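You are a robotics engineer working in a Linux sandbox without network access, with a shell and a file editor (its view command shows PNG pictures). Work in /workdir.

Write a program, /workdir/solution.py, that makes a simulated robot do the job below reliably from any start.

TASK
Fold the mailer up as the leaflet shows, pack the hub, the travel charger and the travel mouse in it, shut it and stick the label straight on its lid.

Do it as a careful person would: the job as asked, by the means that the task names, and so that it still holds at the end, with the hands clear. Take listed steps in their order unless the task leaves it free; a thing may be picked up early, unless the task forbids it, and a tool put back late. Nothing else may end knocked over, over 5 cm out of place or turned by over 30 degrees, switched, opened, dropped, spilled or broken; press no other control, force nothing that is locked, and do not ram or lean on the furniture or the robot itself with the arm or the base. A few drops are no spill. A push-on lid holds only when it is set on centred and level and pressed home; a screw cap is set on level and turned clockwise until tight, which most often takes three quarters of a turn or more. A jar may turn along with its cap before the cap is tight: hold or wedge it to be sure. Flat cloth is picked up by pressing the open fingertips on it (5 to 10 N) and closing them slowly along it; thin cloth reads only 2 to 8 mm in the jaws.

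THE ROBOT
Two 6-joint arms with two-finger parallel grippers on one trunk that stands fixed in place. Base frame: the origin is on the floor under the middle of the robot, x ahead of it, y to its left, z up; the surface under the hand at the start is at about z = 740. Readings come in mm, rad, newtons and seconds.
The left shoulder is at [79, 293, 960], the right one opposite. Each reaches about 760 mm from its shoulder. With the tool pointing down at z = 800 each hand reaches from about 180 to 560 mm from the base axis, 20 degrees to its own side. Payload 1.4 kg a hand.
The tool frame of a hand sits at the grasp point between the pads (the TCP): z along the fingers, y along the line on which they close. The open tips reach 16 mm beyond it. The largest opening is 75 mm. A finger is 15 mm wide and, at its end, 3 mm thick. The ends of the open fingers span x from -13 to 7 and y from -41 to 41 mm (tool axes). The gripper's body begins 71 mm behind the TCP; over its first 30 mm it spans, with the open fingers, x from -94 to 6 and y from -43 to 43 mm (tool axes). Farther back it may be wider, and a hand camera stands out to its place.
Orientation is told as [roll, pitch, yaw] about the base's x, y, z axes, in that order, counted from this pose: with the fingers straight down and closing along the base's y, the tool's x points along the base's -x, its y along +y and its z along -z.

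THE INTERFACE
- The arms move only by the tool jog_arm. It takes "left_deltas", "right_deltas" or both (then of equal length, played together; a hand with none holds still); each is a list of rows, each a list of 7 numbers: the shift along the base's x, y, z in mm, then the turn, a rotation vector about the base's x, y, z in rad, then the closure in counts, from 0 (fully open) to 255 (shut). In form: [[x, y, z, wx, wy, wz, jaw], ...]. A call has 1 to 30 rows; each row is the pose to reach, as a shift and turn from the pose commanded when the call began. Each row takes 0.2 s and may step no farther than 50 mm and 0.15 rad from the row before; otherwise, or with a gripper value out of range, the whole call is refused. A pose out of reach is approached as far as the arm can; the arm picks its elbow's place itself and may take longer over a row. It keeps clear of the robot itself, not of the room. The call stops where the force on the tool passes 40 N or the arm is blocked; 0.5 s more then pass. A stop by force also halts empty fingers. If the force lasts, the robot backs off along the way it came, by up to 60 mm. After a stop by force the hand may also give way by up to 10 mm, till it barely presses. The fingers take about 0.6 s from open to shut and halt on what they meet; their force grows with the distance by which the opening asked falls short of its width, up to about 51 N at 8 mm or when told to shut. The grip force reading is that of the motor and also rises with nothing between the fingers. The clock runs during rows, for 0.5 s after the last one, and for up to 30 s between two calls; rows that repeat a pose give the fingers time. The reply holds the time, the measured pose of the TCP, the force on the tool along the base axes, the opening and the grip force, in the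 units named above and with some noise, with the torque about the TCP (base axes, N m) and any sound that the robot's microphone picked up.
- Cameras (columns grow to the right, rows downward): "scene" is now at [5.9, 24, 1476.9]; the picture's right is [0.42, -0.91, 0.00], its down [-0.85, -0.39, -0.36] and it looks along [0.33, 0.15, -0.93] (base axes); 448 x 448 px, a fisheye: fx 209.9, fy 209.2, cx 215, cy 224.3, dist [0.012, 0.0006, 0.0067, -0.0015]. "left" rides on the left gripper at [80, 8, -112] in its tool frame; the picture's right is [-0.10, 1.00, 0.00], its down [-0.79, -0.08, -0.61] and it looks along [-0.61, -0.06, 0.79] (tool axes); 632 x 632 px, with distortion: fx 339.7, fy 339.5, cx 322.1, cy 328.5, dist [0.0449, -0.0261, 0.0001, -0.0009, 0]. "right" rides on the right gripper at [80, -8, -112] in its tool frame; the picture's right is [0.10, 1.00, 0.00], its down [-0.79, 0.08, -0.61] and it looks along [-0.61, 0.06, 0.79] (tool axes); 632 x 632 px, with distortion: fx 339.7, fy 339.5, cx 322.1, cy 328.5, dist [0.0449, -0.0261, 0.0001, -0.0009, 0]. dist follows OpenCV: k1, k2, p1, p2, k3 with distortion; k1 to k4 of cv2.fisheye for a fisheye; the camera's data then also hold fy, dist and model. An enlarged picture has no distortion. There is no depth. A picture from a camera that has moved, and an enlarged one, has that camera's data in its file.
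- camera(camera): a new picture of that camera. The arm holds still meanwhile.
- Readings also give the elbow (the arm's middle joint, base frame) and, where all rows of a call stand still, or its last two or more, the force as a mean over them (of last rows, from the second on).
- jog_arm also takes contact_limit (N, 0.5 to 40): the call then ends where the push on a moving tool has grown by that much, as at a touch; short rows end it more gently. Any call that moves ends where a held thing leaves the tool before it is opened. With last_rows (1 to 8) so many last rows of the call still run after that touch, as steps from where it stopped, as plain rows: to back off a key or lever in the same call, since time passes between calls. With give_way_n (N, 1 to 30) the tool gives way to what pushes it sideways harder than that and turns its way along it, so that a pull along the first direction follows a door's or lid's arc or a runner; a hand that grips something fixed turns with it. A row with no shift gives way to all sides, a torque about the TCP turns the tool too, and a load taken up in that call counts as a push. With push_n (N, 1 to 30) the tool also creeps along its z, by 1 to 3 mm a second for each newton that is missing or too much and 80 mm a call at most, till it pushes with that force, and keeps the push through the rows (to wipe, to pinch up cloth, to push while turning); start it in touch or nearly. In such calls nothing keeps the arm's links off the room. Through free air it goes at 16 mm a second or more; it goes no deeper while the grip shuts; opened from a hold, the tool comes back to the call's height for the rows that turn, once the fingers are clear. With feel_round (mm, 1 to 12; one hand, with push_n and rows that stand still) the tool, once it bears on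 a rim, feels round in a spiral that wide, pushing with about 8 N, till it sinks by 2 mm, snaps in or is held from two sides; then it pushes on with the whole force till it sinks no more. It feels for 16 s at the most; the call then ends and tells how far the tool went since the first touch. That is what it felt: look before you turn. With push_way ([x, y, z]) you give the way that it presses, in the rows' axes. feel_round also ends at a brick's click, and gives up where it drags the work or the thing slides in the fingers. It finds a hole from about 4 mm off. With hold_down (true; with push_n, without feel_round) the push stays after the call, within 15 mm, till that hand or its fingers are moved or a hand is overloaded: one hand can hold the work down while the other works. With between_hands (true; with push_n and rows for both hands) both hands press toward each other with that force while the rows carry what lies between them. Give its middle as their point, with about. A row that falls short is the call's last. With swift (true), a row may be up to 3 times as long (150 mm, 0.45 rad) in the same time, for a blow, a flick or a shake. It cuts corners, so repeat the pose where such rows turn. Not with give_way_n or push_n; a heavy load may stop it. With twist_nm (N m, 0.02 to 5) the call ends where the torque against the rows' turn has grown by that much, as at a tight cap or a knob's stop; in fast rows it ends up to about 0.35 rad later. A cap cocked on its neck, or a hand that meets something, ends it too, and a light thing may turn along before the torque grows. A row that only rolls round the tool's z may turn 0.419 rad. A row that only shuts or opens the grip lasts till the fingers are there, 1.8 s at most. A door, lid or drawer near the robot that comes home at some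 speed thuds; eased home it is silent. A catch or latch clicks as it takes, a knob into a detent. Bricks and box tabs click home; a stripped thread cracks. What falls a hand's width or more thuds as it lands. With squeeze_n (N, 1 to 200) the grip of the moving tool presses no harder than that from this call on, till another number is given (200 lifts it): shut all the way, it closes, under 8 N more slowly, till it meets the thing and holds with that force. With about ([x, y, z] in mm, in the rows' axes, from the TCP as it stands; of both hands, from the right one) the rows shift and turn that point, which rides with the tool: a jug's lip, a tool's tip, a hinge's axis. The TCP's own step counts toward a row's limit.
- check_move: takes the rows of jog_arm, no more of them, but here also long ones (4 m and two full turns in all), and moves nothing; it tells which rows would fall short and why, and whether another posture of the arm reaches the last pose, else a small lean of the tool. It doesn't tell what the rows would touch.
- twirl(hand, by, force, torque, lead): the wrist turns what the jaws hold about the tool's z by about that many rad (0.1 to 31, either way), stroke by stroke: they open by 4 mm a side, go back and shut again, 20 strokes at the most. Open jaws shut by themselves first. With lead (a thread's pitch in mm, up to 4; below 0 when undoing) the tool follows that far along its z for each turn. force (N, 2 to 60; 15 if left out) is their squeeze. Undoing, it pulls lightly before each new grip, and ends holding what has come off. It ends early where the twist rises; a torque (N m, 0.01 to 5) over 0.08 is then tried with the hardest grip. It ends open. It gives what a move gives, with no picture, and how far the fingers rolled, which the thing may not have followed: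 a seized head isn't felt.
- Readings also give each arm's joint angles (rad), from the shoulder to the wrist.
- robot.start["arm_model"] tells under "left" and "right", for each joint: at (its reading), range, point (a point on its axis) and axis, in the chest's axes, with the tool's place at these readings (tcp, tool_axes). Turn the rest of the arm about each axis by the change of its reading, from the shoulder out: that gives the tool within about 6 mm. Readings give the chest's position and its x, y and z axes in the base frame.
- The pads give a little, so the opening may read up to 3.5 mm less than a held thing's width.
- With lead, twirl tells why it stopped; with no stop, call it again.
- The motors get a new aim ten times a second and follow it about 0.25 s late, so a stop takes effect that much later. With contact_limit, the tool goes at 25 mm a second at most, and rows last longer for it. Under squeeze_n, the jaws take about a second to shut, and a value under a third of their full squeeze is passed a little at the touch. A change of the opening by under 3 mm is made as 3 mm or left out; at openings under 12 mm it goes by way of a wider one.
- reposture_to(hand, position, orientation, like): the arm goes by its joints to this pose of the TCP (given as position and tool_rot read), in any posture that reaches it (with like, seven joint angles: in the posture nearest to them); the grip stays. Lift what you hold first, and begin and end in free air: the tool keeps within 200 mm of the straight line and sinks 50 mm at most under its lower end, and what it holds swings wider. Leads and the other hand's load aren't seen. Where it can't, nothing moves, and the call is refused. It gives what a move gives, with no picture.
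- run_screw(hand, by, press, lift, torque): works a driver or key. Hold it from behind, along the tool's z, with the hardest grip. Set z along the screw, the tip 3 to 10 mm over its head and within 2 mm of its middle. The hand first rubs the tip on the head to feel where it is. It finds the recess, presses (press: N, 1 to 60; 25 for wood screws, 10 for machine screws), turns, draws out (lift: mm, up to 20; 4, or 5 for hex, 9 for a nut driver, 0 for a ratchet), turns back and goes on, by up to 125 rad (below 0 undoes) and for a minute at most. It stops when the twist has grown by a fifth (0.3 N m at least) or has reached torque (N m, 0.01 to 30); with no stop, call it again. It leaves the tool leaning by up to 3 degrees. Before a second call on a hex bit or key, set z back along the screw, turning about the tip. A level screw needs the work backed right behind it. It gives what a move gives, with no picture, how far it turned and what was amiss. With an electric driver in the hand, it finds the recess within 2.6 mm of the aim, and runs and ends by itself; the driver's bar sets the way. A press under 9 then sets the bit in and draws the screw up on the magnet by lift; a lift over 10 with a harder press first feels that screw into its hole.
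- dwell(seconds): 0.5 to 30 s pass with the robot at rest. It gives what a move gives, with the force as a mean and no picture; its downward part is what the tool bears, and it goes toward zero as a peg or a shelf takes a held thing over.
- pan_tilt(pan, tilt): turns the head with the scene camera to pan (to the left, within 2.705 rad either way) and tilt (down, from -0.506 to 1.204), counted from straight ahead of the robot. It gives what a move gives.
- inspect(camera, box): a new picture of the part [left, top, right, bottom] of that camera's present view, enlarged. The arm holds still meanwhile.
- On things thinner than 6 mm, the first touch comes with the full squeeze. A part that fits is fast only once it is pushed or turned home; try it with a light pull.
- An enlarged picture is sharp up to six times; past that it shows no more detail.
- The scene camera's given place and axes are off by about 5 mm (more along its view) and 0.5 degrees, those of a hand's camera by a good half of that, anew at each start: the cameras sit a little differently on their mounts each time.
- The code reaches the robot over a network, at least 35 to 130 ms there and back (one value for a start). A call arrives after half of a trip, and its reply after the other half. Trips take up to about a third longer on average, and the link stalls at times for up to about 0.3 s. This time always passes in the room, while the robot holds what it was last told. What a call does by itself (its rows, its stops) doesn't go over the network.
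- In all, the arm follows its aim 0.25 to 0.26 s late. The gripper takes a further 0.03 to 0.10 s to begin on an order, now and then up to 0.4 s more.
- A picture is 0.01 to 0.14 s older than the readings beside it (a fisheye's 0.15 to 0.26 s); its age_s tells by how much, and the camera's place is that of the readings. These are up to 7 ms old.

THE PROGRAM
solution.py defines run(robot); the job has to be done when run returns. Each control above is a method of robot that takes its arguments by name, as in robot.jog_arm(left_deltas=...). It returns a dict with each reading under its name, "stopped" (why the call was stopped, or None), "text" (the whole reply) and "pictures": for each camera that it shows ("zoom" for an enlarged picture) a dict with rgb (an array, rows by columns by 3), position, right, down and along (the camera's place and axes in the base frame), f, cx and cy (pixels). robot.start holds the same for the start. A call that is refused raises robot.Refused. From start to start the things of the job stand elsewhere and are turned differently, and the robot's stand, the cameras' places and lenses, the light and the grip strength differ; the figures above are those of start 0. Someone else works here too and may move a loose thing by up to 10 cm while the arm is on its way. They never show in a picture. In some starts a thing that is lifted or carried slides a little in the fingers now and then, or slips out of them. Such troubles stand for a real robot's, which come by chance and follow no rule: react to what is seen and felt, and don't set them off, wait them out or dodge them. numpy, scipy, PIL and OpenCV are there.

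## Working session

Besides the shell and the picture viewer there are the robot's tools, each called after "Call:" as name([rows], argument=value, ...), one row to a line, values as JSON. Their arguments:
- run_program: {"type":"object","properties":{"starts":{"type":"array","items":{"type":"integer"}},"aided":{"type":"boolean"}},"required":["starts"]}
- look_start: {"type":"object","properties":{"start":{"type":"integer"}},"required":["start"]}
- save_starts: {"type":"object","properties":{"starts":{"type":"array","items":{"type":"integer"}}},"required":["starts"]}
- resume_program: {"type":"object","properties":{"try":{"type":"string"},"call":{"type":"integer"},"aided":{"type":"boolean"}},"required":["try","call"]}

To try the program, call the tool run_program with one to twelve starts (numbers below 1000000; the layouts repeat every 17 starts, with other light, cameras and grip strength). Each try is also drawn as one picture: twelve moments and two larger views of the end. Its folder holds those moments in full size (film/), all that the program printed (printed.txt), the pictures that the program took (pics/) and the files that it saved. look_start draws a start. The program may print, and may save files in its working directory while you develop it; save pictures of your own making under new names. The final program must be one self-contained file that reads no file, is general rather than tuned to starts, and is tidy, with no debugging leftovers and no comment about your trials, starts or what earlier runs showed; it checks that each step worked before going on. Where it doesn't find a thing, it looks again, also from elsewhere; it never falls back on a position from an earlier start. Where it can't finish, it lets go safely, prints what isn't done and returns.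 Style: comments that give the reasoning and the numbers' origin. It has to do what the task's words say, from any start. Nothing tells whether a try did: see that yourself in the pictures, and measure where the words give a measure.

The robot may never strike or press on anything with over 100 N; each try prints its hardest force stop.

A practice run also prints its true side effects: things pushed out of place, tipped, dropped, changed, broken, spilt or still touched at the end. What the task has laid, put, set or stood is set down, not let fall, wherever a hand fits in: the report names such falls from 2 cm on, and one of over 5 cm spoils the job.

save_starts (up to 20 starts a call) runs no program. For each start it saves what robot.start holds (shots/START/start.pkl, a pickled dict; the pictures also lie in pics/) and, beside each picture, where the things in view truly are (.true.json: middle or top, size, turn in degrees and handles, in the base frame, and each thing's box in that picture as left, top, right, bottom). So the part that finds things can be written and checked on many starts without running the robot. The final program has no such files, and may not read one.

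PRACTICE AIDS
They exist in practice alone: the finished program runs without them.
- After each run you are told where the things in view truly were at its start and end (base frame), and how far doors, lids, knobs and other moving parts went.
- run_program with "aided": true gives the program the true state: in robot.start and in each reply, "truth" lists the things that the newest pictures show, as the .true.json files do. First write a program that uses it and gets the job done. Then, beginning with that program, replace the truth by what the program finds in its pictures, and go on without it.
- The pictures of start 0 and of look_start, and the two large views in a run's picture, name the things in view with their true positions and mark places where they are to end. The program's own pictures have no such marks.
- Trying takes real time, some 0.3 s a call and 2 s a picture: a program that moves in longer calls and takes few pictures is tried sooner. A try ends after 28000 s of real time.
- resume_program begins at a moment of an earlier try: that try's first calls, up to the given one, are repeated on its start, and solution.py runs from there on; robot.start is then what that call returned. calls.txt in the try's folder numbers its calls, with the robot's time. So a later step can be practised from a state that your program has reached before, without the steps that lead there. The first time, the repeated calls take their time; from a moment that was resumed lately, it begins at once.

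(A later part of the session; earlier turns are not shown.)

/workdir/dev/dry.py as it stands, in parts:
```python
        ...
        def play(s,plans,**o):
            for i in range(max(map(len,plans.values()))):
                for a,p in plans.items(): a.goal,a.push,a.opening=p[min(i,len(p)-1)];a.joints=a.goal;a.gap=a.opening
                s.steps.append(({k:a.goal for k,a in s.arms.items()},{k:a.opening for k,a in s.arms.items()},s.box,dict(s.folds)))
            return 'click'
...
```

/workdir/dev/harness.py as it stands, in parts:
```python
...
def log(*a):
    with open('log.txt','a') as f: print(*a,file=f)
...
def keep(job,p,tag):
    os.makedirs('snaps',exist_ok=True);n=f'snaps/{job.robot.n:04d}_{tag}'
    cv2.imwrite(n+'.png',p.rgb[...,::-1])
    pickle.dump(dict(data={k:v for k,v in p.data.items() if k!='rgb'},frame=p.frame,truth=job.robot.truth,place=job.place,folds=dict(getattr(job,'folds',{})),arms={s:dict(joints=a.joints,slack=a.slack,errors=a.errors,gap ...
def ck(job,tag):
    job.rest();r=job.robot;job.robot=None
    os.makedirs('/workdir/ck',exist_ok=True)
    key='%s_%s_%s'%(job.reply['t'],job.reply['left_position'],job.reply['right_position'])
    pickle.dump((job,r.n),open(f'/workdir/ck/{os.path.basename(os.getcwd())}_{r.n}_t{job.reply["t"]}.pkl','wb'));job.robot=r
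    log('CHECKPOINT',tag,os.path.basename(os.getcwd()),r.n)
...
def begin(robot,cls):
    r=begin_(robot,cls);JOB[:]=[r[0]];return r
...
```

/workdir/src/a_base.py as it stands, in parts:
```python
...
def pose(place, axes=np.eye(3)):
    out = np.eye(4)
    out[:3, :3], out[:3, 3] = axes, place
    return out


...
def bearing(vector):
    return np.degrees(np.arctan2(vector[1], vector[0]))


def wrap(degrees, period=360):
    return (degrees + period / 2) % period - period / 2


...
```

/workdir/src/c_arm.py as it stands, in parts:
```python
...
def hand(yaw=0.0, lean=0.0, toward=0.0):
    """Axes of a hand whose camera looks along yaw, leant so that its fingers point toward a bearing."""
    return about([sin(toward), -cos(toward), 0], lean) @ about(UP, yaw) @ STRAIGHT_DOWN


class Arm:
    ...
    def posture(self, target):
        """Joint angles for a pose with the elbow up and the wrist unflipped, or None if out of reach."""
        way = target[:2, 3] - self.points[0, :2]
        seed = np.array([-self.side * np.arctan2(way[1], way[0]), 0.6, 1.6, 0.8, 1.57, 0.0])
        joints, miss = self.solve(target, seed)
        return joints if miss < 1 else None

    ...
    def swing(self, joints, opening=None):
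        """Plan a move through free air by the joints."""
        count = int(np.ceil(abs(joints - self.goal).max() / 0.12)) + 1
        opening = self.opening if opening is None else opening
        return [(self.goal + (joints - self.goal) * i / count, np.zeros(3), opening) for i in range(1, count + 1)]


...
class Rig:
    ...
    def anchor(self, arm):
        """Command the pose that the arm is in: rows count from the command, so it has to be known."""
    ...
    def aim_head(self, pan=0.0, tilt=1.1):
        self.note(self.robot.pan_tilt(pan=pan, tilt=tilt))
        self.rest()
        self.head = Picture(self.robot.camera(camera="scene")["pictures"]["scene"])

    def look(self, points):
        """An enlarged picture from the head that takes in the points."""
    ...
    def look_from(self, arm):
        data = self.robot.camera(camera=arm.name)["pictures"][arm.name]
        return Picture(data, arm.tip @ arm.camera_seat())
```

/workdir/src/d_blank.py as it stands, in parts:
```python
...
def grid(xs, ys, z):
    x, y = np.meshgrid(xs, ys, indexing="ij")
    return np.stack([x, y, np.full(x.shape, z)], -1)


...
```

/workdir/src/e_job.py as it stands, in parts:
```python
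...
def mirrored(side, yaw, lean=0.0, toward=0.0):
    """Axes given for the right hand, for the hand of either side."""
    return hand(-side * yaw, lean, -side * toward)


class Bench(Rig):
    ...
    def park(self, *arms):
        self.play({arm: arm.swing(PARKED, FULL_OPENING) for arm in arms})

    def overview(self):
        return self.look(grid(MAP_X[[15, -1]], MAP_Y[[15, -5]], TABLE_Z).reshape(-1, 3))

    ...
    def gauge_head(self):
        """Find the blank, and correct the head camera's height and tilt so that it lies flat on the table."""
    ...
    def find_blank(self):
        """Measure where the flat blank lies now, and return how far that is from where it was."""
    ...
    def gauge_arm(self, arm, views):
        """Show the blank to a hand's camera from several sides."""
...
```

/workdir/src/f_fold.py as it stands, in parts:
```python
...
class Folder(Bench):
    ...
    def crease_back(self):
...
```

```bash
cd /workdir && cat dev/harness.py dev/aid.py dev/model.py dev/dry.py dev/rch.py dev/lay.py dev/show.sh; cat solution.py; cat dev/label_pick.txt
```

```text
"""dev only: loads src/*.py, adds checkpoints + logging"""
import glob,os,pickle,time,sys
for f in sorted(glob.glob('/workdir/src/*.py')): exec(compile(open(f).read(),f,'exec'))
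np.set_printoptions(precision=1,suppress=True,linewidth=200)
SH={'front wall':'F','back wall':'B','lid':'lid','tuck flap':'tuck','left front ear':'LFe','right front ear':'RFe','left back ear':'LBe','right back ear':'RBe','left outer wall':'Lo','left wall top':'Lt','left inner wall':'Li','right outer wall':'Ro','right wall top':'Rt','right inner wall':'Ri','left lid wing':'Lw','right lid wing':'Rw'}
def log(*a):
    with open('log.txt','a') as f: print(*a,file=f)
class Counted:
    def __init__(s,r,n): s._r=r;s.n=n;s.Refused=r.Refused;s.start=r.start;s.truth=r.start.get('truth');s.t=r.start.get('t');s.calls=[]
    def __getattr__(s,k):
        def f(**kw):
            r=getattr(s._r,k)(**kw);s.n+=1;s.truth=r.get('truth',s.truth);s.t=r.get('t',s.t)
            for l in r['text'].split('\n'):
                if 'so far' not in l and ('sound' in l or 'heard' in l or 'stop' in l or 'short' in l): log('   #',s.n,l)
            return r
        return f
def truth(job):
    o=[]
    for t in job.robot.truth or []:
        n=t['name']
        if n=='mailer': o.insert(0,'box %d,%d,%d'%tuple(t['centre'])+f" h{wrap(t['yaw']+90):.0f}"+(f" TILT {t['tilt']}" if t['tilt'] else ''))
        elif 'now' in t and n[7:] in SH and abs(t['now'])>.9: o.append(f"{SH[n[7:]]}={t['now']:.0f}")
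    if not any(x.startswith('B=') for x in o):
        for t in job.robot.truth or []:
            if t['name'].endswith('back ear') and job.place is not None:
                a=np.array(t['axis'])*(1 if 'left' in t['name'] else -1)@job.box[:3,:3];o.append(f'B~{np.degrees(np.arctan2(a[2],a[0])):.0f}');break
    if not any(x.startswith('F=') for x in o):
        for t in job.robot.truth or []:
            if t['name'].endswith('front ear') and job.place is not None:
                a=np.array(t['axis'])*(1 if 'left' in t['name'] else -1)@job.box[:3,:3];o.append(f'F~{np.degrees(np.arctan2(-a[2],a[0])):.0f}');break
    return ' '.join(o[:1]+sorted(o[1:]))
def state(job,tag,*arms):
    o=f'[{job.robot.n}] {tag}: '+truth(job)
    for a in arms:
        B=invert(job.box)
        o+=f' | {a.name[0]} off {(B@a.tip)[:3,3]-(B@a.aim)[:3,3]} F {a.force.round().astype(int)} g{a.gap}'
    log(o)
def snap(job,tag,w=230,c=(20,0,20),hands=()):
    p=job.look(carry(job.box,np.array(c)+[[0,w,0],[0,-w,0]]));keep(job,p,tag);tr=list(job.robot.truth or [])
    for s in hands:
        keep(job,job.look_from(job.arms[s]),tag+'_'+job.arms[s].name[0]);tr+=[t for t in job.robot.truth or [] if t['name'] not in [x['name'] for x in tr]]
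    job.robot.truth=tr
    state(job,tag);return p
def keep(job,p,tag):
    os.makedirs('snaps',exist_ok=True);n=f'snaps/{job.robot.n:04d}_{tag}'
    cv2.imwrite(n+'.png',p.rgb[...,::-1])
    pickle.dump(dict(data={k:v for k,v in p.data.items() if k!='rgb'},frame=p.frame,truth=job.robot.truth,place=job.place,folds=dict(getattr(job,'folds',{})),arms={s:dict(joints=a.joints,slack=a.slack,errors=a.errors,gap=a.gap,goal=a.goal) for s,a in job.arms.items()}),open(n+'.pkl','wb'))
def ck(job,tag):
    job.rest();r=job.robot;job.robot=None
    os.makedirs('/workdir/ck',exist_ok=True)
    key='%s_%s_%s'%(job.reply['t'],job.reply['left_position'],job.reply['right_position'])
    pickle.dump((job,r.n),open(f'/workdir/ck/{os.path.basename(os.getcwd())}_{r.n}_t{job.reply["t"]}.pkl','wb'));job.robot=r
    log('CHECKPOINT',tag,os.path.basename(os.getcwd()),r.n)
JOB=[]
def begin(robot,cls):
    r=begin_(robot,cls);JOB[:]=[r[0]];return r
def begin_(robot,cls):
    if robot.start.get('t',1)==0: return cls(Counted(robot,0)),True
    st=os.path.basename(os.getcwd()).split('_')[1]
    c=sorted(glob.glob(f'/workdir/ck/*_{st}_*.pkl'),key=lambda f:(abs(float(f.split('_t')[-1][:-4])-robot.start['t']),-os.path.getmtime(f)))
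    job,n=pickle.load(open(c[0],'rb'));job.__class__=cls;job.robot=Counted(robot,n);log('RESUMED',c[0],robot.start['t']);job.note(robot.start)
    return job,False

def tipzoom(job,a,tag,pt=(0,0,0),w=50):
    p=Picture(job.robot.start['pictures'][a.name]) if a.name in job.robot.start.get('pictures',{}) else Picture(pickle.load(open('/workdir/shots/0/start.pkl','rb'))['pictures'][a.name])
    u,v=p.pixels(pt,a.camera_seat())
    keep(job,Picture(job.robot.inspect(camera=a.name,box=[int(u-w),int(v-w),int(u+w),int(v+w)])['pictures']['zoom'],a.tip@a.camera_seat()),tag)

def ang(job,name):
    for t in job.robot.truth or []:
        if t['name']=='mailer '+name: return t['now']
    return float('nan')
def tplace(job):
    for t in job.robot.truth or []:
        if t['name']=='mailer': return np.array([*t['centre'][:2],wrap(t['yaw']+90)])+getattr(job,'off',np.array([4,-5.4,-.4]))

def safe(f):
    def run(robot):
        try: f(robot)
        except Exception as e:
            import traceback
            log('EXC',repr(e),[(os.path.basename(x.filename)[:3],x.lineno) for x in traceback.extract_tb(e.__traceback__)][1:])
            if JOB: snap(JOB[0],'exc',hands=SIDES);state(JOB[0],'exc',*JOB[0].arms.values());log([(invert(JOB[0].box)@a.tip)[:3,3] for a in JOB[0].arms.values()])
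    return run

def zoomat(job,a,tag,pt,w=50):
    """zoom of a hand camera at a point of the mailer's frame"""
    p=Picture(pickle.load(open('/workdir/shots/1/start.pkl','rb'))['pictures'][a.name],a.tip@a.camera_seat())
    u,v=np.clip(p.pixels(carry(job.box,pt)),w,632-w)
    keep(job,Picture(job.robot.inspect(camera=a.name,box=[int(u-w),int(v-w),int(u+w),int(v+w)])['pictures']['zoom'],p.frame),tag)
def fine(job,side='left'):
    a=[ang(job,side+n) for n in(' outer wall',' wall top',' inner wall')];c=np.cumsum(a)
    log('   fine',a,'tab y %.1f z %.1f'%(FLOOR_Y+[57,7,58]@cos(c),1.4+[57,7,58]@sin(c)))
def thing(job,name):
    for t in job.robot.truth or []:
        if t['name']==name: return np.array([*t['centre'][:2],t['yaw']])+getattr(job,'off',np.array([4,-5.4,-.4]))
def tlog(job,*names):
    log('   ',*[f"{t['name']} {t['centre']} yaw {t['yaw']} tilt {t['tilt']} z{t['foot_top_z']};" for t in job.robot.truth or [] if t['name'] in names])
from harness import *
class Aided(Shutter):
    edge=250.
    def survey(s):
        snap(s,'sv',300,(50,0,20));s.place=tplace(s)
"""design-time geometry: hand shape, clearances, drawings"""
import sys;sys.path.insert(0,'/workdir/dev')
from harness import *
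from scipy.spatial import ConvexHull,cKDTree
import functools
def boxv(x0,x1,y0,y1,z0,z1): return np.array([[x,y,z] for x in(x0,x1) for y in(y0,y1) for z in(z0,z1)],float)
def cyl(c,r,z0,z1): return np.array([[c[0]+r*cos(a),c[1]+r*sin(a),z] for a in range(0,360,30) for z in(z0,z1)])
SECT=[(0,-5,3),(-26,-30,9.5),(-47,-52,19),(-66,-93,24),(-82,-93,24)]
def finger(s):
    return [np.array([[x,s*y,z] for z,x0,t in (a,b) for x in(x0,6) for y in(0,t)],float) for a,b in zip(SECT,SECT[1:])]
def body(side):
    return {'rail':boxv(-82,-3,-43,43,-102,-82),'motor':cyl((-44,0),30,-165,-100),'plug':boxv(-92,-70,-12,12,-135,-108),'cam':boxv(72,102,8*side-12,8*side+12,-154,-124),
            'stalk':np.r_[boxv(-20,-19,-4,4,-135,-125),boxv(75,76,8*side-4,8*side+4,-144,-134)],'j6':cyl((-44,0),34,-235,-165)}
def surf(v,d):
    h=ConvexHull(v);o=[v]
    for t in h.simplices:
        a,b,c=v[t];n=int(max(np.linalg.norm(b-a),np.linalg.norm(c-a),np.linalg.norm(c-b))/d)+1
        i,k=np.mgrid[:n+1,:n+1];m=i+k<=n;o.append(a+np.outer(i[m],b-a)/n+np.outer(k[m],c-a)/n)
    p=np.vstack(o);return p[np.unique((p/(d*.7)).round(),axis=0,return_index=True)[1]]
FP={s:np.vstack([surf(v,d) for v,d in zip(finger(s),(1.5,2.5,3,4))]) for s in(1,-1)}
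BP={s:{k:surf(v,5) for k,v in body(s).items()} for s in(1,-1)}
def pieces(side,P,gap):
    return [carry(P,v+[0,s*gap/2,0]) for s in(1,-1) for v in finger(s)]+[carry(P,v) for v in body(side).values()]
def clouds(side,P,gap):
    return {**{'f+' if s>0 else 'f-':carry(P,FP[s]+[0,s*gap/2,0]) for s in(1,-1)},**{k:carry(P,v) for k,v in BP[side].items()}}
def pname(n): return n if isinstance(n,str) else ('L' if n[1]>0 else 'R')+n[0].replace('front ','F').replace('back ','B')
def pdist(F,name,pts):
    c=PANELS[name][3];q=carry(invert(F),pts);e=unit(np.roll(c,-1,0)-c);n=np.c_[e[:,1],-e[:,0]]
    d2=(q[:,:2]@n.T-(c*n).sum(1)).max(1);dz=abs(q[:,2]-CARD/2)-CARD/2
    return np.where((d2>0)&(dz>0),np.hypot(d2,dz),np.maximum(d2,dz)),q,d2,dz
START=pickle.load(open('/workdir/shots/1/start.pkl','rb'));ARMS={s:Arm(START,s) for s in SIDES}
def clear(box,folds,hands,edge=None,lim=6):
    """hands {side:(P,gap)} -> text of near things"""
    fr=panel_frames(box,folds);o=[];C={s:clouds(s,*h) for s,h in hands.items()}
    for s,cl in C.items():
        t='L' if s>0 else 'R';q=ARMS[s].posture(hands[s][0])
        if q is None:o.append(t+':NOREACH')
        else:
            m=np.minimum(q-ARMS[s].low,ARMS[s].high-q)
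            if m.min()<.15:o.append(f'{t}:j{m.argmin()+1} {m.min():.2f}')
        for k,p in cl.items():
            for n,F in fr.items():
                d,qq,d2,dz=pdist(F,n,p)
                if d.min()<lim:
                    i=d.argmin()
                    if d[i]<-1.2: o.append(f'{t}{k}/{pname(n)} CUT{-d2[d<0].min():.0f}')
                    else:o.append(f'{t}{k}/{pname(n)} {d[i]:.0f}')
            d=p[:,2]-TABLE_Z if edge is None else np.maximum(p[:,2]-TABLE_Z,edge-p[:,0])
            if d.min()<lim:o.append(f'{t}{k}/table {d.min():.0f}')
            d=np.maximum(p[:,0]-158,np.maximum(p[:,2]-855,790-p[:,2]))
            if d.min()<20:o.append(f'{t}{k}/PLATE {d.min():.0f}')
    if len(C)==2:
        best=min((cKDTree(a).query(b)[0].min(),k,m) for k,a in C[1].items() for m,b in C[-1].items())
        if best[0]<25:o.append(f'HANDS {best[1]}/{best[2]} {best[0]:.0f}')
    return '; '.join(o)
def prism(F,n):
    c=PANELS[n][3];return carry(F,np.r_[np.c_[c,0*c[:,0]],np.c_[c,0*c[:,0]+CARD]])
def draw(box,folds,hands,az=0,el=30,size=380,span=420,c=(0,0,50),edge=None,text=''):
    """z-buffered orthographic view looking along bearing az, down by el"""
    al=np.array([cos(az)*cos(el),sin(az)*cos(el),-sin(el)]);r=np.array([sin(az),-cos(az),0]);dn=np.cross(al,r)
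    M=np.array([r,dn,al]);c=carry(box,c);k=size/span
    im=np.full((size,size,3),235,np.uint8);zb=np.full((size,size),1e9);ids=np.zeros((size,size),int)
    objs=[(prism(F,n),(90,150,200)) for n,F in panel_frames(box,folds).items()]+[(v,(170,110,90) if s>0 else (100,100,190)) for s,h in hands.items() for v in pieces(s,*h)]
    objs+=[(boxv(edge or 195,900,-600,600,735,740),(200,200,200))]+([(boxv(100,155,-450,450,795,850),(90,90,90))] if edge else [])
    Y,X=np.mgrid[:size,:size];li=unit(-al+.5*r-.7*dn)
    for oi,(v,col) in enumerate(objs):
        h=ConvexHull(v);q=(v-c)@M.T*k+[size/2,size/2,0]
        for t,eq in zip(h.simplices,h.equations):
            n=M@eq[:3]
            if n[2]>-1e-3:continue
            m=np.zeros((size,size),np.uint8);cv2.fillConvexPoly(m,(q[t,:2]*16).round().astype(np.int32),1,shift=4);m=m>0
            z=np.clip(q[t[0],2]-(n[0]*(X[m]-q[t[0],0])+n[1]*(Y[m]-q[t[0],1]))/n[2],q[t,2].min(),q[t,2].max());w=z<zb[m];yy,xx=Y[m][w],X[m][w]
            zb[yy,xx]=z[w];im[yy,xx]=np.array(col)*(.75+.3*max(-.5,eq[:3]@li));ids[yy,xx]=oi+1
    e=(ids!=np.roll(ids,1,0))|(ids!=np.roll(ids,1,1));im[e]=im[e]*.5
    cv2.putText(im,text,(3,13),0,.45,(0,0,0));return im
def sheet(ims,cols,f='/workdir/dev/a.png'):
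    ims=list(ims)+[ims[0]*0]*(-len(ims)%cols);cv2.imwrite(f,np.vstack([np.hstack(ims[i:i+cols]) for i in range(0,len(ims),cols)]))
def loadsnap(f):
    d=pickle.load(open(f[:-4]+'.pkl','rb'));d['data']['rgb']=cv2.imread(f[:-4]+'.png')[...,::-1].copy();d['pic']=Picture(d['data'],d['frame'])
    d['hands']={s:(ARMS[s].tip_at(a['joints']-a['slack'],a['errors']),a['gap']) for s,a in d['arms'].items()};return d
def overlay(d,folds={},box=None):
    p=d['pic'];im=p.rgb[...,::-1].astype('f4');im=(im*200/np.percentile(im,97)).clip(0,255).astype('u1').copy()
    for s,h in d['hands'].items():
        for v in pieces(s,*h): cv2.polylines(im,[cv2.convexHull((p.pixels(v)*16).astype(np.int32))],True,(0,255,255),1,cv2.LINE_AA,4)
    for n,F in panel_frames(on_table(*d['place']) if box is None else box,folds).items():
        c=PANELS[n][3];cv2.polylines(im,[(p.pixels(carry(F,np.c_[c,0*c[:,0]+CARD]))*16).astype(np.int32)],True,(255,0,0),1,cv2.LINE_AA,4)
    return im
"""kinematic dry run of the job code with clearance checks"""
import harness
from model import *
def links(side,q):
    p=ARMS[side].chain(q)[1]
    return np.array([*np.linspace(p[2],p[3],7),(p[3]+p[4])/2,p[4]]),np.array([36]*6+[42,40,42.])
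def arm_gap(qs,gaps):
    C={s:np.vstack([v[::3] for v in clouds(s,ARMS[s].tip_at(qs[s]),gaps[s]).values()]) for s in SIDES};S={s:links(s,qs[s]) for s in SIDES}
    T={s:cKDTree(C[s]) for s in SIDES}
    d=[T[1].query(C[-1])[0].min()]+[(T[-s].query(S[s][0])[0]-S[s][1]).min() for s in SIDES]
    d.append((np.linalg.norm(S[1][0][:,None]-S[-1][0],axis=-1)-S[1][1][:,None]-S[-1][1]).min())
    return min(d)
def make(cls):
    class Dry(cls):
        edge=250.
        def __init__(s,place,folds={}):
            class R: start=START;n=0;truth=[]
            cls.__init__(s,R());s.place=np.array(place,float);s.folds=dict(folds);s.steps=[]
            for a in s.arms.values(): a.joints=a.goal=a.posture(pose([330,a.side*200,900],hand()))
        def play(s,plans,**o):
            for i in range(max(map(len,plans.values()))):
                for a,p in plans.items(): a.goal,a.push,a.opening=p[min(i,len(p)-1)];a.joints=a.goal;a.gap=a.opening
                s.steps.append(({k:a.goal for k,a in s.arms.items()},{k:a.opening for k,a in s.arms.items()},s.box,dict(s.folds)))
            return 'click'
        def settle(s,*a):pass
        def rest(s,*a):pass
        def survey(s,*a,**k):pass
        def deflection(s,*a): return 10.
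        def report(s,tag,skip=(),lim=3):
            m={}
            def put(k,v,i):
                if v<m.get(k,(1e9,))[0]: m[k]=(v,i)
            last={}
            for i,(qs,gaps,box,folds) in enumerate(s.steps):
                put('ARMS',arm_gap(qs,gaps)-40,i);fr=panel_frames(box,folds)
                for k in SIDES:
                    if last.get(k) is qs[k]: continue
                    last[k]=qs[k];t='L' if k>0 else 'R'
                    mm=np.minimum(qs[k]-ARMS[k].low,ARMS[k].high-qs[k]);put(f'{t}j{mm.argmin()+1}',np.degrees(mm.min())-8,i)
                    w=ARMS[k].chain(qs[k])[1];put(t+'reach',515-np.linalg.norm(w[3]-w[1])-20,i)
                    p=np.vstack(list(clouds(k,ARMS[k].tip_at(qs[k]),gaps[k]).values()))
                    put(t+'PLATE',np.maximum(p[:,0]-158,np.maximum(p[:,2]-855,790-p[:,2])).min()-25,i)
                    put(t+'/table',p[:,2].min()-TABLE_Z,i)
                    for n,F in fr.items():
                        if n not in skip and carry(F,np.r_[PANELS[n][3].mean(0),0])[2]>TABLE_Z+3:
                            d,_,d2,_=pdist(F,n,p);put(f'{t}/{pname(n)}',d.min() if d.min()>-1.2 else d2[d<0].min(),i)
            add={'ARMS':40,'PLATE':25,'reach':20}
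            print(tag,f'({len(s.steps)} steps):',' '.join(f"{k}={v+add.get(k.lstrip('LR'),8 if k[1]=='j' else 0):.0f}@{i}" for k,(v,i) in m.items() if v<lim));s.old=s.steps;s.steps=[]
        def pic(s,i,folds=None,**kw):
            qs,gaps,box,f=s.old[i];return draw(box,{**f,**(folds or {})},{k:(ARMS[k].tip_at(qs[k]),gaps[k]) for k in SIDES},text=str(i),**kw)
    return Dry
harness.state=lambda *a:None
harness.snap=lambda *a,**k:None
harness.fine=lambda *a:None
from dry import *
def marg(side,p,ax):
    q=ARMS[side].posture(pose(p,ax))
    if q is None: return '  --  '
    m=np.degrees(np.minimum(q-ARMS[side].low,ARMS[side].high-q));return f'j{m.argmin()+1}:{m.min():3.0f}'
import sys;sys.path.insert(0,'/workdir/dev')
from harness import *
import json
def layout(s):
    T={}
    for k in (s%17,s%17+17):
        for f in glob.glob(f'/workdir/shots/{k}/pics/*.true.json'):
            for t in json.load(open(f))['things']:
                if k==s or t['name'] not in T: T[t['name']]=t
    return T
if __name__=='__main__':
    ims=[]
    for s in range(17):
        T=layout(s);im=np.full((250,400,3),230,np.uint8)
        def px(p): return np.c_[(550-p[:,1])/3,(850-p[:,0])/3].round().astype(np.int32)
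        def rect(c,sz,yaw,col): cv2.fillPoly(im,[px(np.array(rectangle(-sz[0]/2,sz[0]/2,-sz[1]/2,sz[1]/2))@about(UP,yaw)[:2,:2].T+c[:2])],col)
        for x in range(200,800,100): cv2.line(im,(0,(850-x)//3),(400,(850-x)//3),(200,200,200) if x!=400 else (150,150,150))
        for y in range(-600,600,100): cv2.line(im,((550-y)//3,0),((550-y)//3,250),(200,200,200) if y else (150,150,150))
        m=T['mailer'];cv2.fillPoly(im,[px(OUTLINE@about(UP,m['yaw']+90)[:2,:2].T+m['centre'][:2])],(90,150,200))
        l=T['label'];f=np.array(l['centre'][:2])+37*np.array([cos(l['yaw']+90),sin(l['yaw']+90)]);rect(f,(120,118),l['yaw'],(30,30,30))
        for n,c in [('hub',(120,120,120)),('travel mouse',(160,60,20)),('travel charger',(0,200,0)),('label',(255,255,255)),('orange clip caddy',(0,100,255))]:
            if n in T: rect(np.array(T[n]['centre']),T[n]['size'],T[n]['yaw'],c)
        cv2.putText(im,str(s),(3,20),0,.7,(0,0,0));im[0]=0;im[:,0]=0;ims.append(im)
        print(s,f.round(),[n for n in T if not n.startswith('mailer') and n not in('hub','travel mouse','travel charger','label')],T.get('orange clip caddy',{}).get('centre'))
    ims+=[ims[0]*0]*3
    cv2.imwrite('/workdir/dev/a.png',np.vstack([np.hstack(ims[i:i+4]) for i in range(0,20,4)]))
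#!/bin/bash
# show.sh [cols size [glob [run]]]: log + montage of snaps of the newest run; Q=1 hides tray angles
cd /workdir; r=${4:-$(ls -d runs/* | tail -1)}; echo $r; cat $r/log.txt | if [ -n "$Q" ]; then sed -E 's/ ([LR][FB]e|[LR][iot])=[-0-9]+//g'; else cat; fi | tr -s ' '; python3 dev/mont.py ${1:-4} ${2:-380} $r/snaps/${3:-*}.png; date
import sys;sys.path.insert(0,'/workdir/dev')
from aid import *
@safe
def run(robot):
    j,fresh=begin(robot,Aided);L,R=j.arms[LEFT],j.arms[RIGHT]
    def see(t):
        keep(j,j.look_from(R),t);tlog(j,'label');state(j,t,R)
    def lay(a,tilt=35,roll=0): return j.spot((45.5-60.7*cos(a)-15*cos(tilt),41-21,57.5+60.7*sin(a)+15*sin(tilt)),about([1,0,0],roll)@hand(90,90-tilt,0))
    j.move(R,[pose(15*UP)@lay(49,35,-6)],80);j.settle(R);see('near')
    j.move(R,[lay(45,35,-5),lay(30,35,-2)],30);see('a30')
    j.move(R,[lay(15),lay(2)],30);see('a0')
    ck(j,'laid')
    j.move(R,[pose([0,-6,0])@lay(2)],30);see('side')
    j.move(R,[lay(2)],30)
    ax=mirrored(LEFT,90,25,95)
    j.stroke(L,[((20,120,150),ax),((5,-21,100),ax),((0,-21,66),ax)],150);j.settle(L)
    j.stroke(L,[((0,-21,57),ax)],30,-5*UP);see('pinned')
    j.move(R,[lay(2),lay(2)@pose([0,0,-30])],40,opening=9);see('out')
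    j.unhold(L);see('free')
    j.let_go(L,0,(0,50,30));j.let_go(R);snap(j,'sv',120,(0,0,57));tlog(j,'label')
    ck(j,'x')
import sys;sys.path.insert(0,'/workdir/dev')
from aid import *
@safe
def run(robot):
    j,fresh=begin(robot,Aided);L,R=j.arms[LEFT],j.arms[RIGHT]
    j.survey();l=thing(j,'label');F=on_table(*l[:2],l[2]+90)
    def see(t,F=F):
        keep(j,j.look_from(R),t);tlog(j,'label');p=(invert(F)@R.tip)[:3,3];log(t,p,(invert(F)@R.aim)[:3,3],R.force@F[:3,:3],R.gap)
    def at(tilt,r=14,y=41,up=0,fw=0): return F@pose((-15-r*cos(tilt)+fw,y,75+r*sin(tilt)+up),hand(90,90-tilt,0))
    def low(x,z,g): return F@pose((x+g/2*sin(35),41,z+g/2*cos(35)),hand(90,55,0))
    j.move(R,[low(-80,110,26),low(-62,66,26)],150,opening=26);j.settle(R)
    j.move(R,[low(-38,66,26),low(-33,77,20),low(-28,83,6)],40,opening=[26,20,6]);see('at')
    j.move(R,[at(35,15)]*2,opening=0,squeeze_n=7);see('shut')
    ck(j,'pinched')
    for up,fw,y,roll in [(8,2,41,10),(18,5,38,20),(30,8,32,28),(42,10,24,35),(56,12,15,40),(75,12,5,40),(110,10,0,20)]:
        P=invert(F)@at(35,15,y,up,fw)
        j.move(R,[F@pose(P[:3,3],about([1,0,0],roll*.5)@P[:3,:3])],40);see(f'up{up}')
        if np.linalg.norm((R.tip-R.aim)[:3,3])>30: return
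    ck(j,'peeled')
    def lay(tilt,z): return j.spot((-15-15*cos(tilt),41-21,58+15*sin(tilt)+z),hand(90,90-tilt,0))
    j.move(R,[lay(35,100)],150);see('over',j.box)
    ck(j,'over')
```

```bash
cd /workdir && tail -3 runs/074_start1/calls.txt; ls ck | tail -30; python3 dev/lay.py; cat shots/1/pics/000_scene.true.json | python3 -c "
import json,sys
d=json.load(sys.stdin)
for t in d['things']: print(t)"
```

```text
374 632.2 s jog_arm
375 632.3 s inspect
376 633.4 s dwell
052_start1_157_t283.0.pkl
053_start1_155_t285.2.pkl
053_start1_165_t293.5.pkl
054_start1_172_t287.1.pkl
054_start1_179_t291.6.pkl
056_start1_191_t300.6.pkl
057_start1_194_t301.8.pkl
059_start1_193_t315.6.pkl
059_start1_208_t354.5.pkl
060_start1_209_t359.9.pkl
060_start1_220_t377.5.pkl
061_start1_241_t403.4.pkl
062_start1_254_t432.2.pkl
062_start1_266_t450.1.pkl
062_start1_278_t467.4.pkl
063_start1_263_t450.9.pkl
063_start1_292_t517.0.pkl
063_start1_310_t555.4.pkl
064_start1_328_t577.5.pkl
065_start1_323_t572.0.pkl
068_start1_342_t590.5.pkl
069_start1_330_t582.7.pkl
070_start1_82_t111.8.pkl
071_start1_345_t593.1.pkl
071_start1_348_t597.2.pkl
073_start1_333_t586.3.pkl
073_start1_348_t596.5.pkl
073_start1_351_t600.8.pkl
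074_start1_359_t608.1.pkl
074_start1_376_t633.4.pkl
0 [ 567. -366.] [] None
1 [ 686. -150.] [] None
2 [ 523. -431.] [] None
3 [ 427. -425.] [] None
4 [ 526. -274.] ['orange clip caddy', 'label feeder'] [340.0, 400.0, 759.0]
5 [ 552. -242.] ['orange clip caddy'] [290.0, 400.0, 759.0]
6 [ 676. -396.] ['orange clip caddy'] [340.0, 250.0, 759.0]
7 [ 667. -367.] ['orange clip caddy'] [340.0, 300.0, 759.0]
8 [ 425. -391.] ['orange clip caddy', 'label feeder'] [290.0, 350.0, 759.0]
9 [ 540. -477.] [] None
10 [ 711. -355.] [] None
11 [ 493. -422.] ['orange clip caddy', 'label feeder'] [340.0, 300.0, 759.0]
12 [ 468. -470.] ['label feeder'] None
13 [ 619. -230.] ['orange clip caddy', 'label feeder'] [340.0, 450.0, 759.0]
14 [ 665. -424.] ['orange clip caddy', 'grooved post'] [290.0, 250.0, 759.0]
15 [ 637. -351.] ['orange clip caddy'] [290.0, 350.0, 759.0]
16 [ 675. -385.] ['orange clip caddy'] [390.0, 350.0, 759.0]
{'name': 'mailer', 'centre': [419.0, 37.0, 741.0], 'size': [206.0, 113.0, 3.0], 'yaw': -91.0, 'tilt': 0, 'foot_top_z': [740.0, 743.0], 'box': [215, 215, 271, 253]}
{'name': 'hub', 'centre': [558.0, 265.0, 748.0], 'size': [105.0, 34.0, 17.0], 'yaw': -106.0, 'tilt': 0, 'foot_top_z': [740.0, 757.0]}
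{'name': 'mailer inside', 'top': [423.0, 37.0, 743.0], 'size': [162.0, 86.0], 'yaw': -91.0}
{'name': 'travel charger', 'centre': [346.0, -248.0, 751.0], 'size': [44.0, 64.0, 22.0], 'yaw': -26.0, 'tilt': 0, 'foot_top_z': [740.0, 762.0], 'box': [299, 260, 319, 280]}
{'name': 'travel mouse', 'centre': [473.0, 427.0, 752.0], 'size': [55.0, 95.0, 23.0], 'yaw': -119.0, 'tilt': 0, 'foot_top_z': [740.0, 763.0], 'box': [153, 189, 172, 206]}
{'name': 'label', 'centre': [657.0, -173.0, 815.0], 'size': [102.0, 91.0, 0.0], 'yaw': -52.0, 'tilt': 0, 'foot_top_z': [814.0, 816.0], 'box': [291, 187, 305, 203]}
{'name': 'mailer right front ear', 'centre': [333.0, -86.0, 741.0], 'handles': [[337.0, -106.0, 741.0]], 'moves': 'turns', 'axis': [-1.0, 0.01, 0.0], 'pivot': [331.0, -61.0, 741.0], 'now': -0.0, 'shut_open': [90.0, 0.0], 'box': [261, 254, 277, 268]}
{'name': 'mailer right wall top', 'centre': [416.0, -127.0, 741.0], 'moves': 'turns', 'axis': [-1.0, 0.01, 0.0], 'pivot': [416.0, -123.0, 741.0], 'now': 0.0, 'shut_open': [90.0, 0.0]}
{'name': 'mailer right outer wall', 'centre': [417.0, -95.0, 741.0], 'moves': 'turns', 'axis': [-1.0, 0.01, 0.0], 'pivot': [417.0, -66.0, 741.0], 'now': -0.0, 'shut_open': [90.0, 0.0], 'box': [265, 229, 282, 259]}
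{'name': 'mailer right inner wall', 'centre': [416.0, -158.0, 741.0], 'handles': [[416.0, -178.0, 741.0]], 'moves': 'turns', 'axis': [-1.0, 0.01, 0.0], 'pivot': [416.0, -130.0, 741.0], 'now': 0.0, 'shut_open': [90.0, 0.0], 'box': [280, 235, 299, 262]}
{'name': 'mailer left front ear', 'centre': [337.0, 163.0, 741.0], 'handles': [[341.0, 183.0, 741.0]], 'moves': 'turns', 'axis': [1.0, -0.01, 0.0], 'pivot': [334.0, 138.0, 741.0], 'now': -0.0, 'shut_open': [90.0, 0.0], 'box': [200, 234, 215, 250]}
{'name': 'mailer front wall', 'centre': [334.0, 39.0, 741.0], 'moves': 'turns', 'axis': [0.01, 1.0, 0.0], 'pivot': [362.0, 38.0, 741.0], 'now': 0.0, 'shut_open': [90.0, 0.0], 'box': [210, 238, 265, 267]}
{'name': 'mailer left outer wall', 'centre': [421.0, 169.0, 741.0], 'moves': 'turns', 'axis': [1.0, -0.01, 0.0], 'pivot': [420.0, 141.0, 741.0], 'now': -0.0, 'shut_open': [90.0, 0.0], 'box': [201, 210, 224, 237]}
{'name': 'mailer left wall top', 'centre': [421.0, 201.0, 741.0], 'moves': 'turns', 'axis': [1.0, -0.01, 0.0], 'pivot': [421.0, 198.0, 741.0], 'now': 0.0, 'shut_open': [90.0, 0.0]}
{'name': 'mailer left inner wall', 'centre': [421.0, 232.0, 741.0], 'handles': [[422.0, 253.0, 741.0]], 'moves': 'turns', 'axis': [1.0, -0.01, 0.0], 'pivot': [421.0, 204.0, 741.0], 'now': 0.0, 'shut_open': [90.0, 0.0], 'box': [188, 208, 210, 232]}
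{'name': 'mailer right back ear', 'centre': [500.0, -89.0, 741.0], 'handles': [[496.0, -108.0, 741.0]], 'moves': 'turns', 'axis': [-1.0, 0.01, 0.0], 'pivot': [503.0, -64.0, 741.0], 'now': 0.0, 'shut_open': [90.0, 0.0], 'box': [271, 219, 281, 232]}
```

View /workdir/dev/a.png

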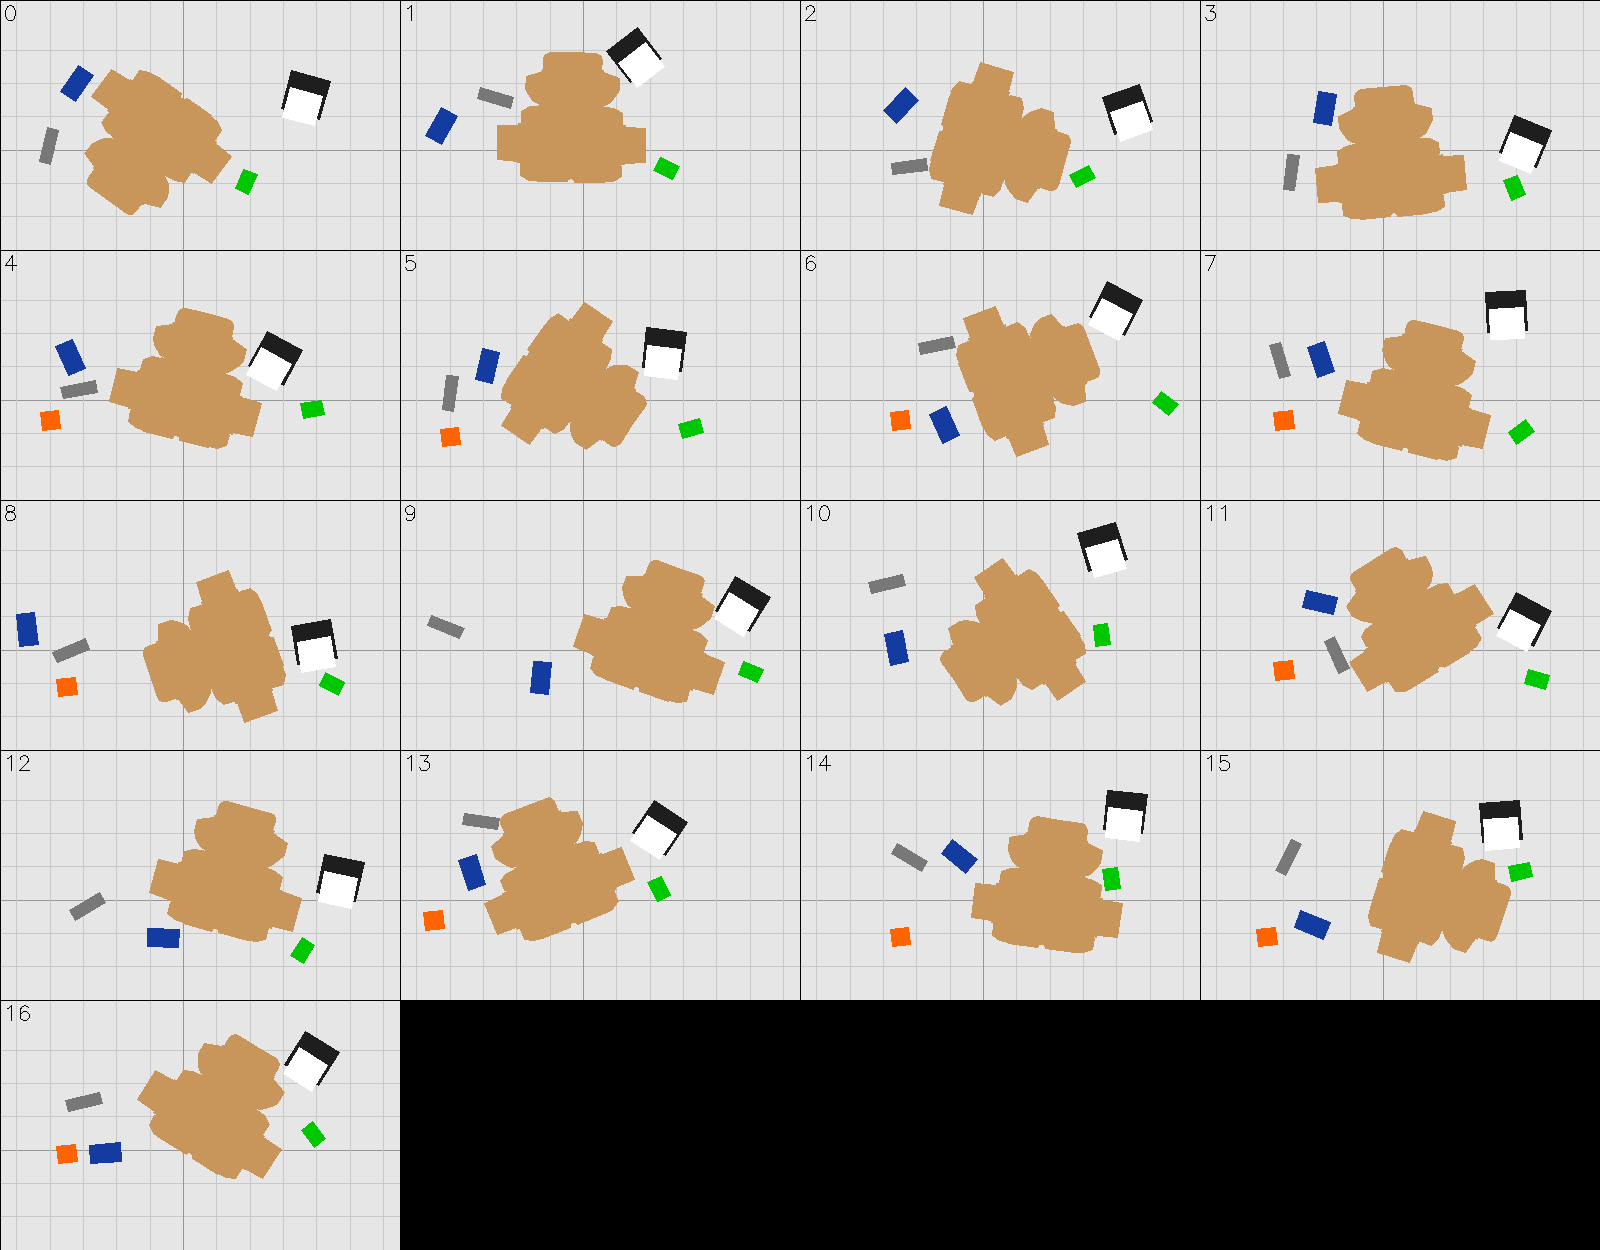

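```bash
cd /workdir && cp solution.py dev/label_lay.txt; ls runs | tr '\n' ' '; ls runs/008_start1/pics | head -60 | tr '\n' ' '; cat dev/edge.py dev/rect.py dev/tab.py; cat dev/mont.py; python3 -c "
import cv2,glob
for f in sorted(glob.glob('runs/008_start1/pics/*.png'))[:8]: print(f,cv2.imread(f).shape)"
```

```text
002_start1 003_start7 004_start7 005_start0 005_start11 006_start24 008_start1 009_start1 010_start1 011_start1 012_start1 013_start1 014_start1 015_start1 016_start1 017_start1 018_start1 019_start1 020_start1 021_start1 022_start1 023_start1 024_start1 025_start1 026_start1 027_start1 028_start1 029_start1 030_start1 031_start1 032_start1 033_start1 034_start1 035_start1 036_start1 037_start1 038_start1 039_start1 040_start1 041_start1 042_start1 043_start1 044_start1 045_start1 046_start1 047_start1 048_start1 049_start1 050_start1 051_start1 052_start1 053_start1 054_start1 055_start1 056_start1 057_start1 058_start1 059_start1 060_start1 061_start1 062_start1 063_start1 064_start1 065_start1 066_start1 067_start1 068_start1 069_start1 070_start1 071_start1 072_start1 073_start1 074_start1 000_left.json 000_left.png 000_right.json 000_right.png 000_scene.json 000_scene.png 007_scene.json 007_scene.png 008_zoom.json 008_zoom.png 009_zoom.json 009_zoom.png 011_left.json 011_left.png 014_left.json 014_left.png 016_left.json 016_left.png 019_left.json 019_left.png 021_left.json 021_left.png 024_left.json 024_left.png 026_left.json 026_left.png 029_left.json 029_left.png 033_right.json 033_right.png 035_right.json 035_right.png 038_right.json 038_right.png 040_right.json 040_right.png 043_right.json 043_right.png 045_right.json 045_right.png 048_right.json 048_right.png 050_right.json 050_right.png 053_zoom.json 053_zoom.png import sys;sys.path.insert(0,'/workdir/dev')
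from harness import *
import json
f=sorted(glob.glob('runs/008_start1/pics/*scene.png'))
print(f[:5],len(f))
d=json.load(open(f[1][:-4]+'.json'));print(d)
d['rgb']=cv2.imread(f[1])[...,::-1]
p=Picture(d)
out=[]
for z in (740,890):
    g=grid(np.arange(800,-100,-2.),np.arange(600,-600,-2.),z)
    im=np.nan_to_num(p.sample(p.rgb.astype(np.float32),g)).astype(np.uint8)[...,::-1].copy()
    for x in range(0,800,100): cv2.putText(im,str(x),(2,(800-x)//2+4),0,.4,(0,255,255));cv2.line(im,(30,(800-x)//2),(600,(800-x)//2),(0,255,255),1) if x<400 else 0
    out.append(im)
cv2.imwrite('dev/a.png',np.hstack(out))
import json,numpy as np,cv2
p=json.load(open('runs/003_start7/pics/009_zoom.json')); im=cv2.imread('runs/003_start7/pics/009_zoom.png')
S=3.2
xs=np.arange(-240,240,1/S); ys=np.arange(290,-130,-1/S)
X,Y=np.meshgrid(xs,ys); a=np.radians(-104)
P=np.stack([358+X*np.cos(a)-Y*np.sin(a),-92+X*np.sin(a)+Y*np.cos(a),X*0+743],-1)-p['position']
z=P@p['along'];u=p['cx']+p['f']*(P@p['right'])/z;v=p['cy']+p['f']*(P@p['down'])/z
o=cv2.remap(im,u.astype('f4'),v.astype('f4'),cv2.INTER_CUBIC)
o=np.clip(o*2.0,0,255).astype('u1')
cv2.imwrite('dev/a.png',o)
import json,pickle,numpy as np,sys
for s in range(17):
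    T={}
    for c in ['scene','left','right']:
        for t in json.load(open(f'shots/{s}/pics/000_{c}.true.json'))['things']: T[t['name']]=t
    d=pickle.load(open(f'shots/{s}/start.pkl','rb'))
    print('==',s,d['head pan, tilt'],d['chest position'])
    for n,t in T.items():
        if 'moves' not in t: print('   ',n,t.get('centre',t.get('top')),t.get('size'),t.get('yaw'), t.get('tilt'))
    m=np.array(T['mailer']['centre'])
    for n in ['mailer back wall','mailer lid','mailer front wall']:
        if n in T:
            v=np.array(T[n]['pivot'])-m
            print('      ',n,round(np.degrees(np.arctan2(v[1],v[0]))),round(np.linalg.norm(v)))
import sys,glob,cv2,numpy as np
def mont(ims,cols,size,out='/workdir/dev/a.png',gain=None,labels=None):
    L=[]
    for i,im in enumerate(ims):
        im=im.astype('f4'); g=gain or 200/np.percentile(im,97)
        im=255*np.clip(im*g/255,0,1)**0.7
        h,w=im.shape[:2]
        im=cv2.resize(im,(size,int(size*h/w)),interpolation=cv2.INTER_CUBIC if size>w else cv2.INTER_AREA).clip(0,255).astype('u1')
        if labels: cv2.putText(im,labels[i],(3,14),cv2.FONT_HERSHEY_SIMPLEX,.45,(0,255,255),1)
        L.append(im)
    while len(L)%cols: L.append(L[0]*0)
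    cv2.imwrite(out,np.vstack([np.hstack(L[i:i+cols]) for i in range(0,len(L),cols)]))
if __name__=='__main__':
    f=sys.argv[3:]
    mont([cv2.imread(x) for x in f],int(sys.argv[1]),int(sys.argv[2]),labels=[x.split('/')[-1][:-4] for x in f])
runs/008_start1/pics/000_left.png (632, 632, 3)
runs/008_start1/pics/000_right.png (632, 632, 3)
runs/008_start1/pics/000_scene.png (448, 448, 3)
runs/008_start1/pics/007_scene.png (448, 448, 3)
runs/008_start1/pics/008_zoom.png (448, 448, 3)
runs/008_start1/pics/009_zoom.png (448, 448, 3)
runs/008_start1/pics/011_left.png (632, 632, 3)
runs/008_start1/pics/014_left.png (632, 632, 3)
```

```bash
cd /workdir
cat > solution.py <<'E'
import sys;sys.path.insert(0,'/workdir/dev')
from aid import *
@safe
def run(robot):
    j,fresh=begin(robot,Aided);L,R=j.arms[LEFT],j.arms[RIGHT];t0=time.time()
    for a in (L,R): j.anchor(a)
    j.park(L,R);j.aim_head()
    ok=j.gauge_head();keep(j,j.head,'head');keep(j,j.overview(),'over');T={}
    for x in (330,600):
        for y in (390,130,-130,-390):
            keep(j,j.look(grid([x-150,x+150],[y-170,y+170],TABLE_Z).reshape(-1,3)),'tile')
            T.update({t['name']:t for t in j.robot.truth})
    m=T['mailer'];j.off=j.place-[*m['centre'][:2],wrap(m['yaw']+90)];log(ok,j.place,'off',j.off,[n for n in T if 'mailer' not in n]);j.T=T
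    for a in (L,R):
        for k in range(2):
            a.sightings=[];j.gauge_arm(a,GAUGE_VIEWS);j.park(a);mv=j.find_blank()
            log(a.name,len(a.sightings),len(a.finger_ends),'moved %.1f'%mv,(a.errors/SPREAD)[[0,1,2,3,4,6,7,8,9,10,11]])
            if mv<2: break
    ck(j,'calibrated')
    for a in (L,R):
        for n in (['hub','travel mouse'] if a is L else ['travel charger','label'])+['edge']:
            c=np.array(T[n]['centre']) if n in T else np.array([270,a.side*250,740]);way=c-a.points[0];b=bearing(way)
            for lean in (0,15,30,45):
                ax=hand(b,lean,b) if n!='edge' else mirrored(a.side,90,lean,0);q=a.posture(pose(c-90*ax[:,2]+20*UP+40*ax[:,0],ax))
                if q is not None: p=a.swing(q,75);j.play({a:p+p[-1:]*3});keep(j,j.look_from(a),n.split()[-1]);break
            j.park(a)
    log('time',time.time()-t0,j.robot.t)
E
```

```text
(no output)
```

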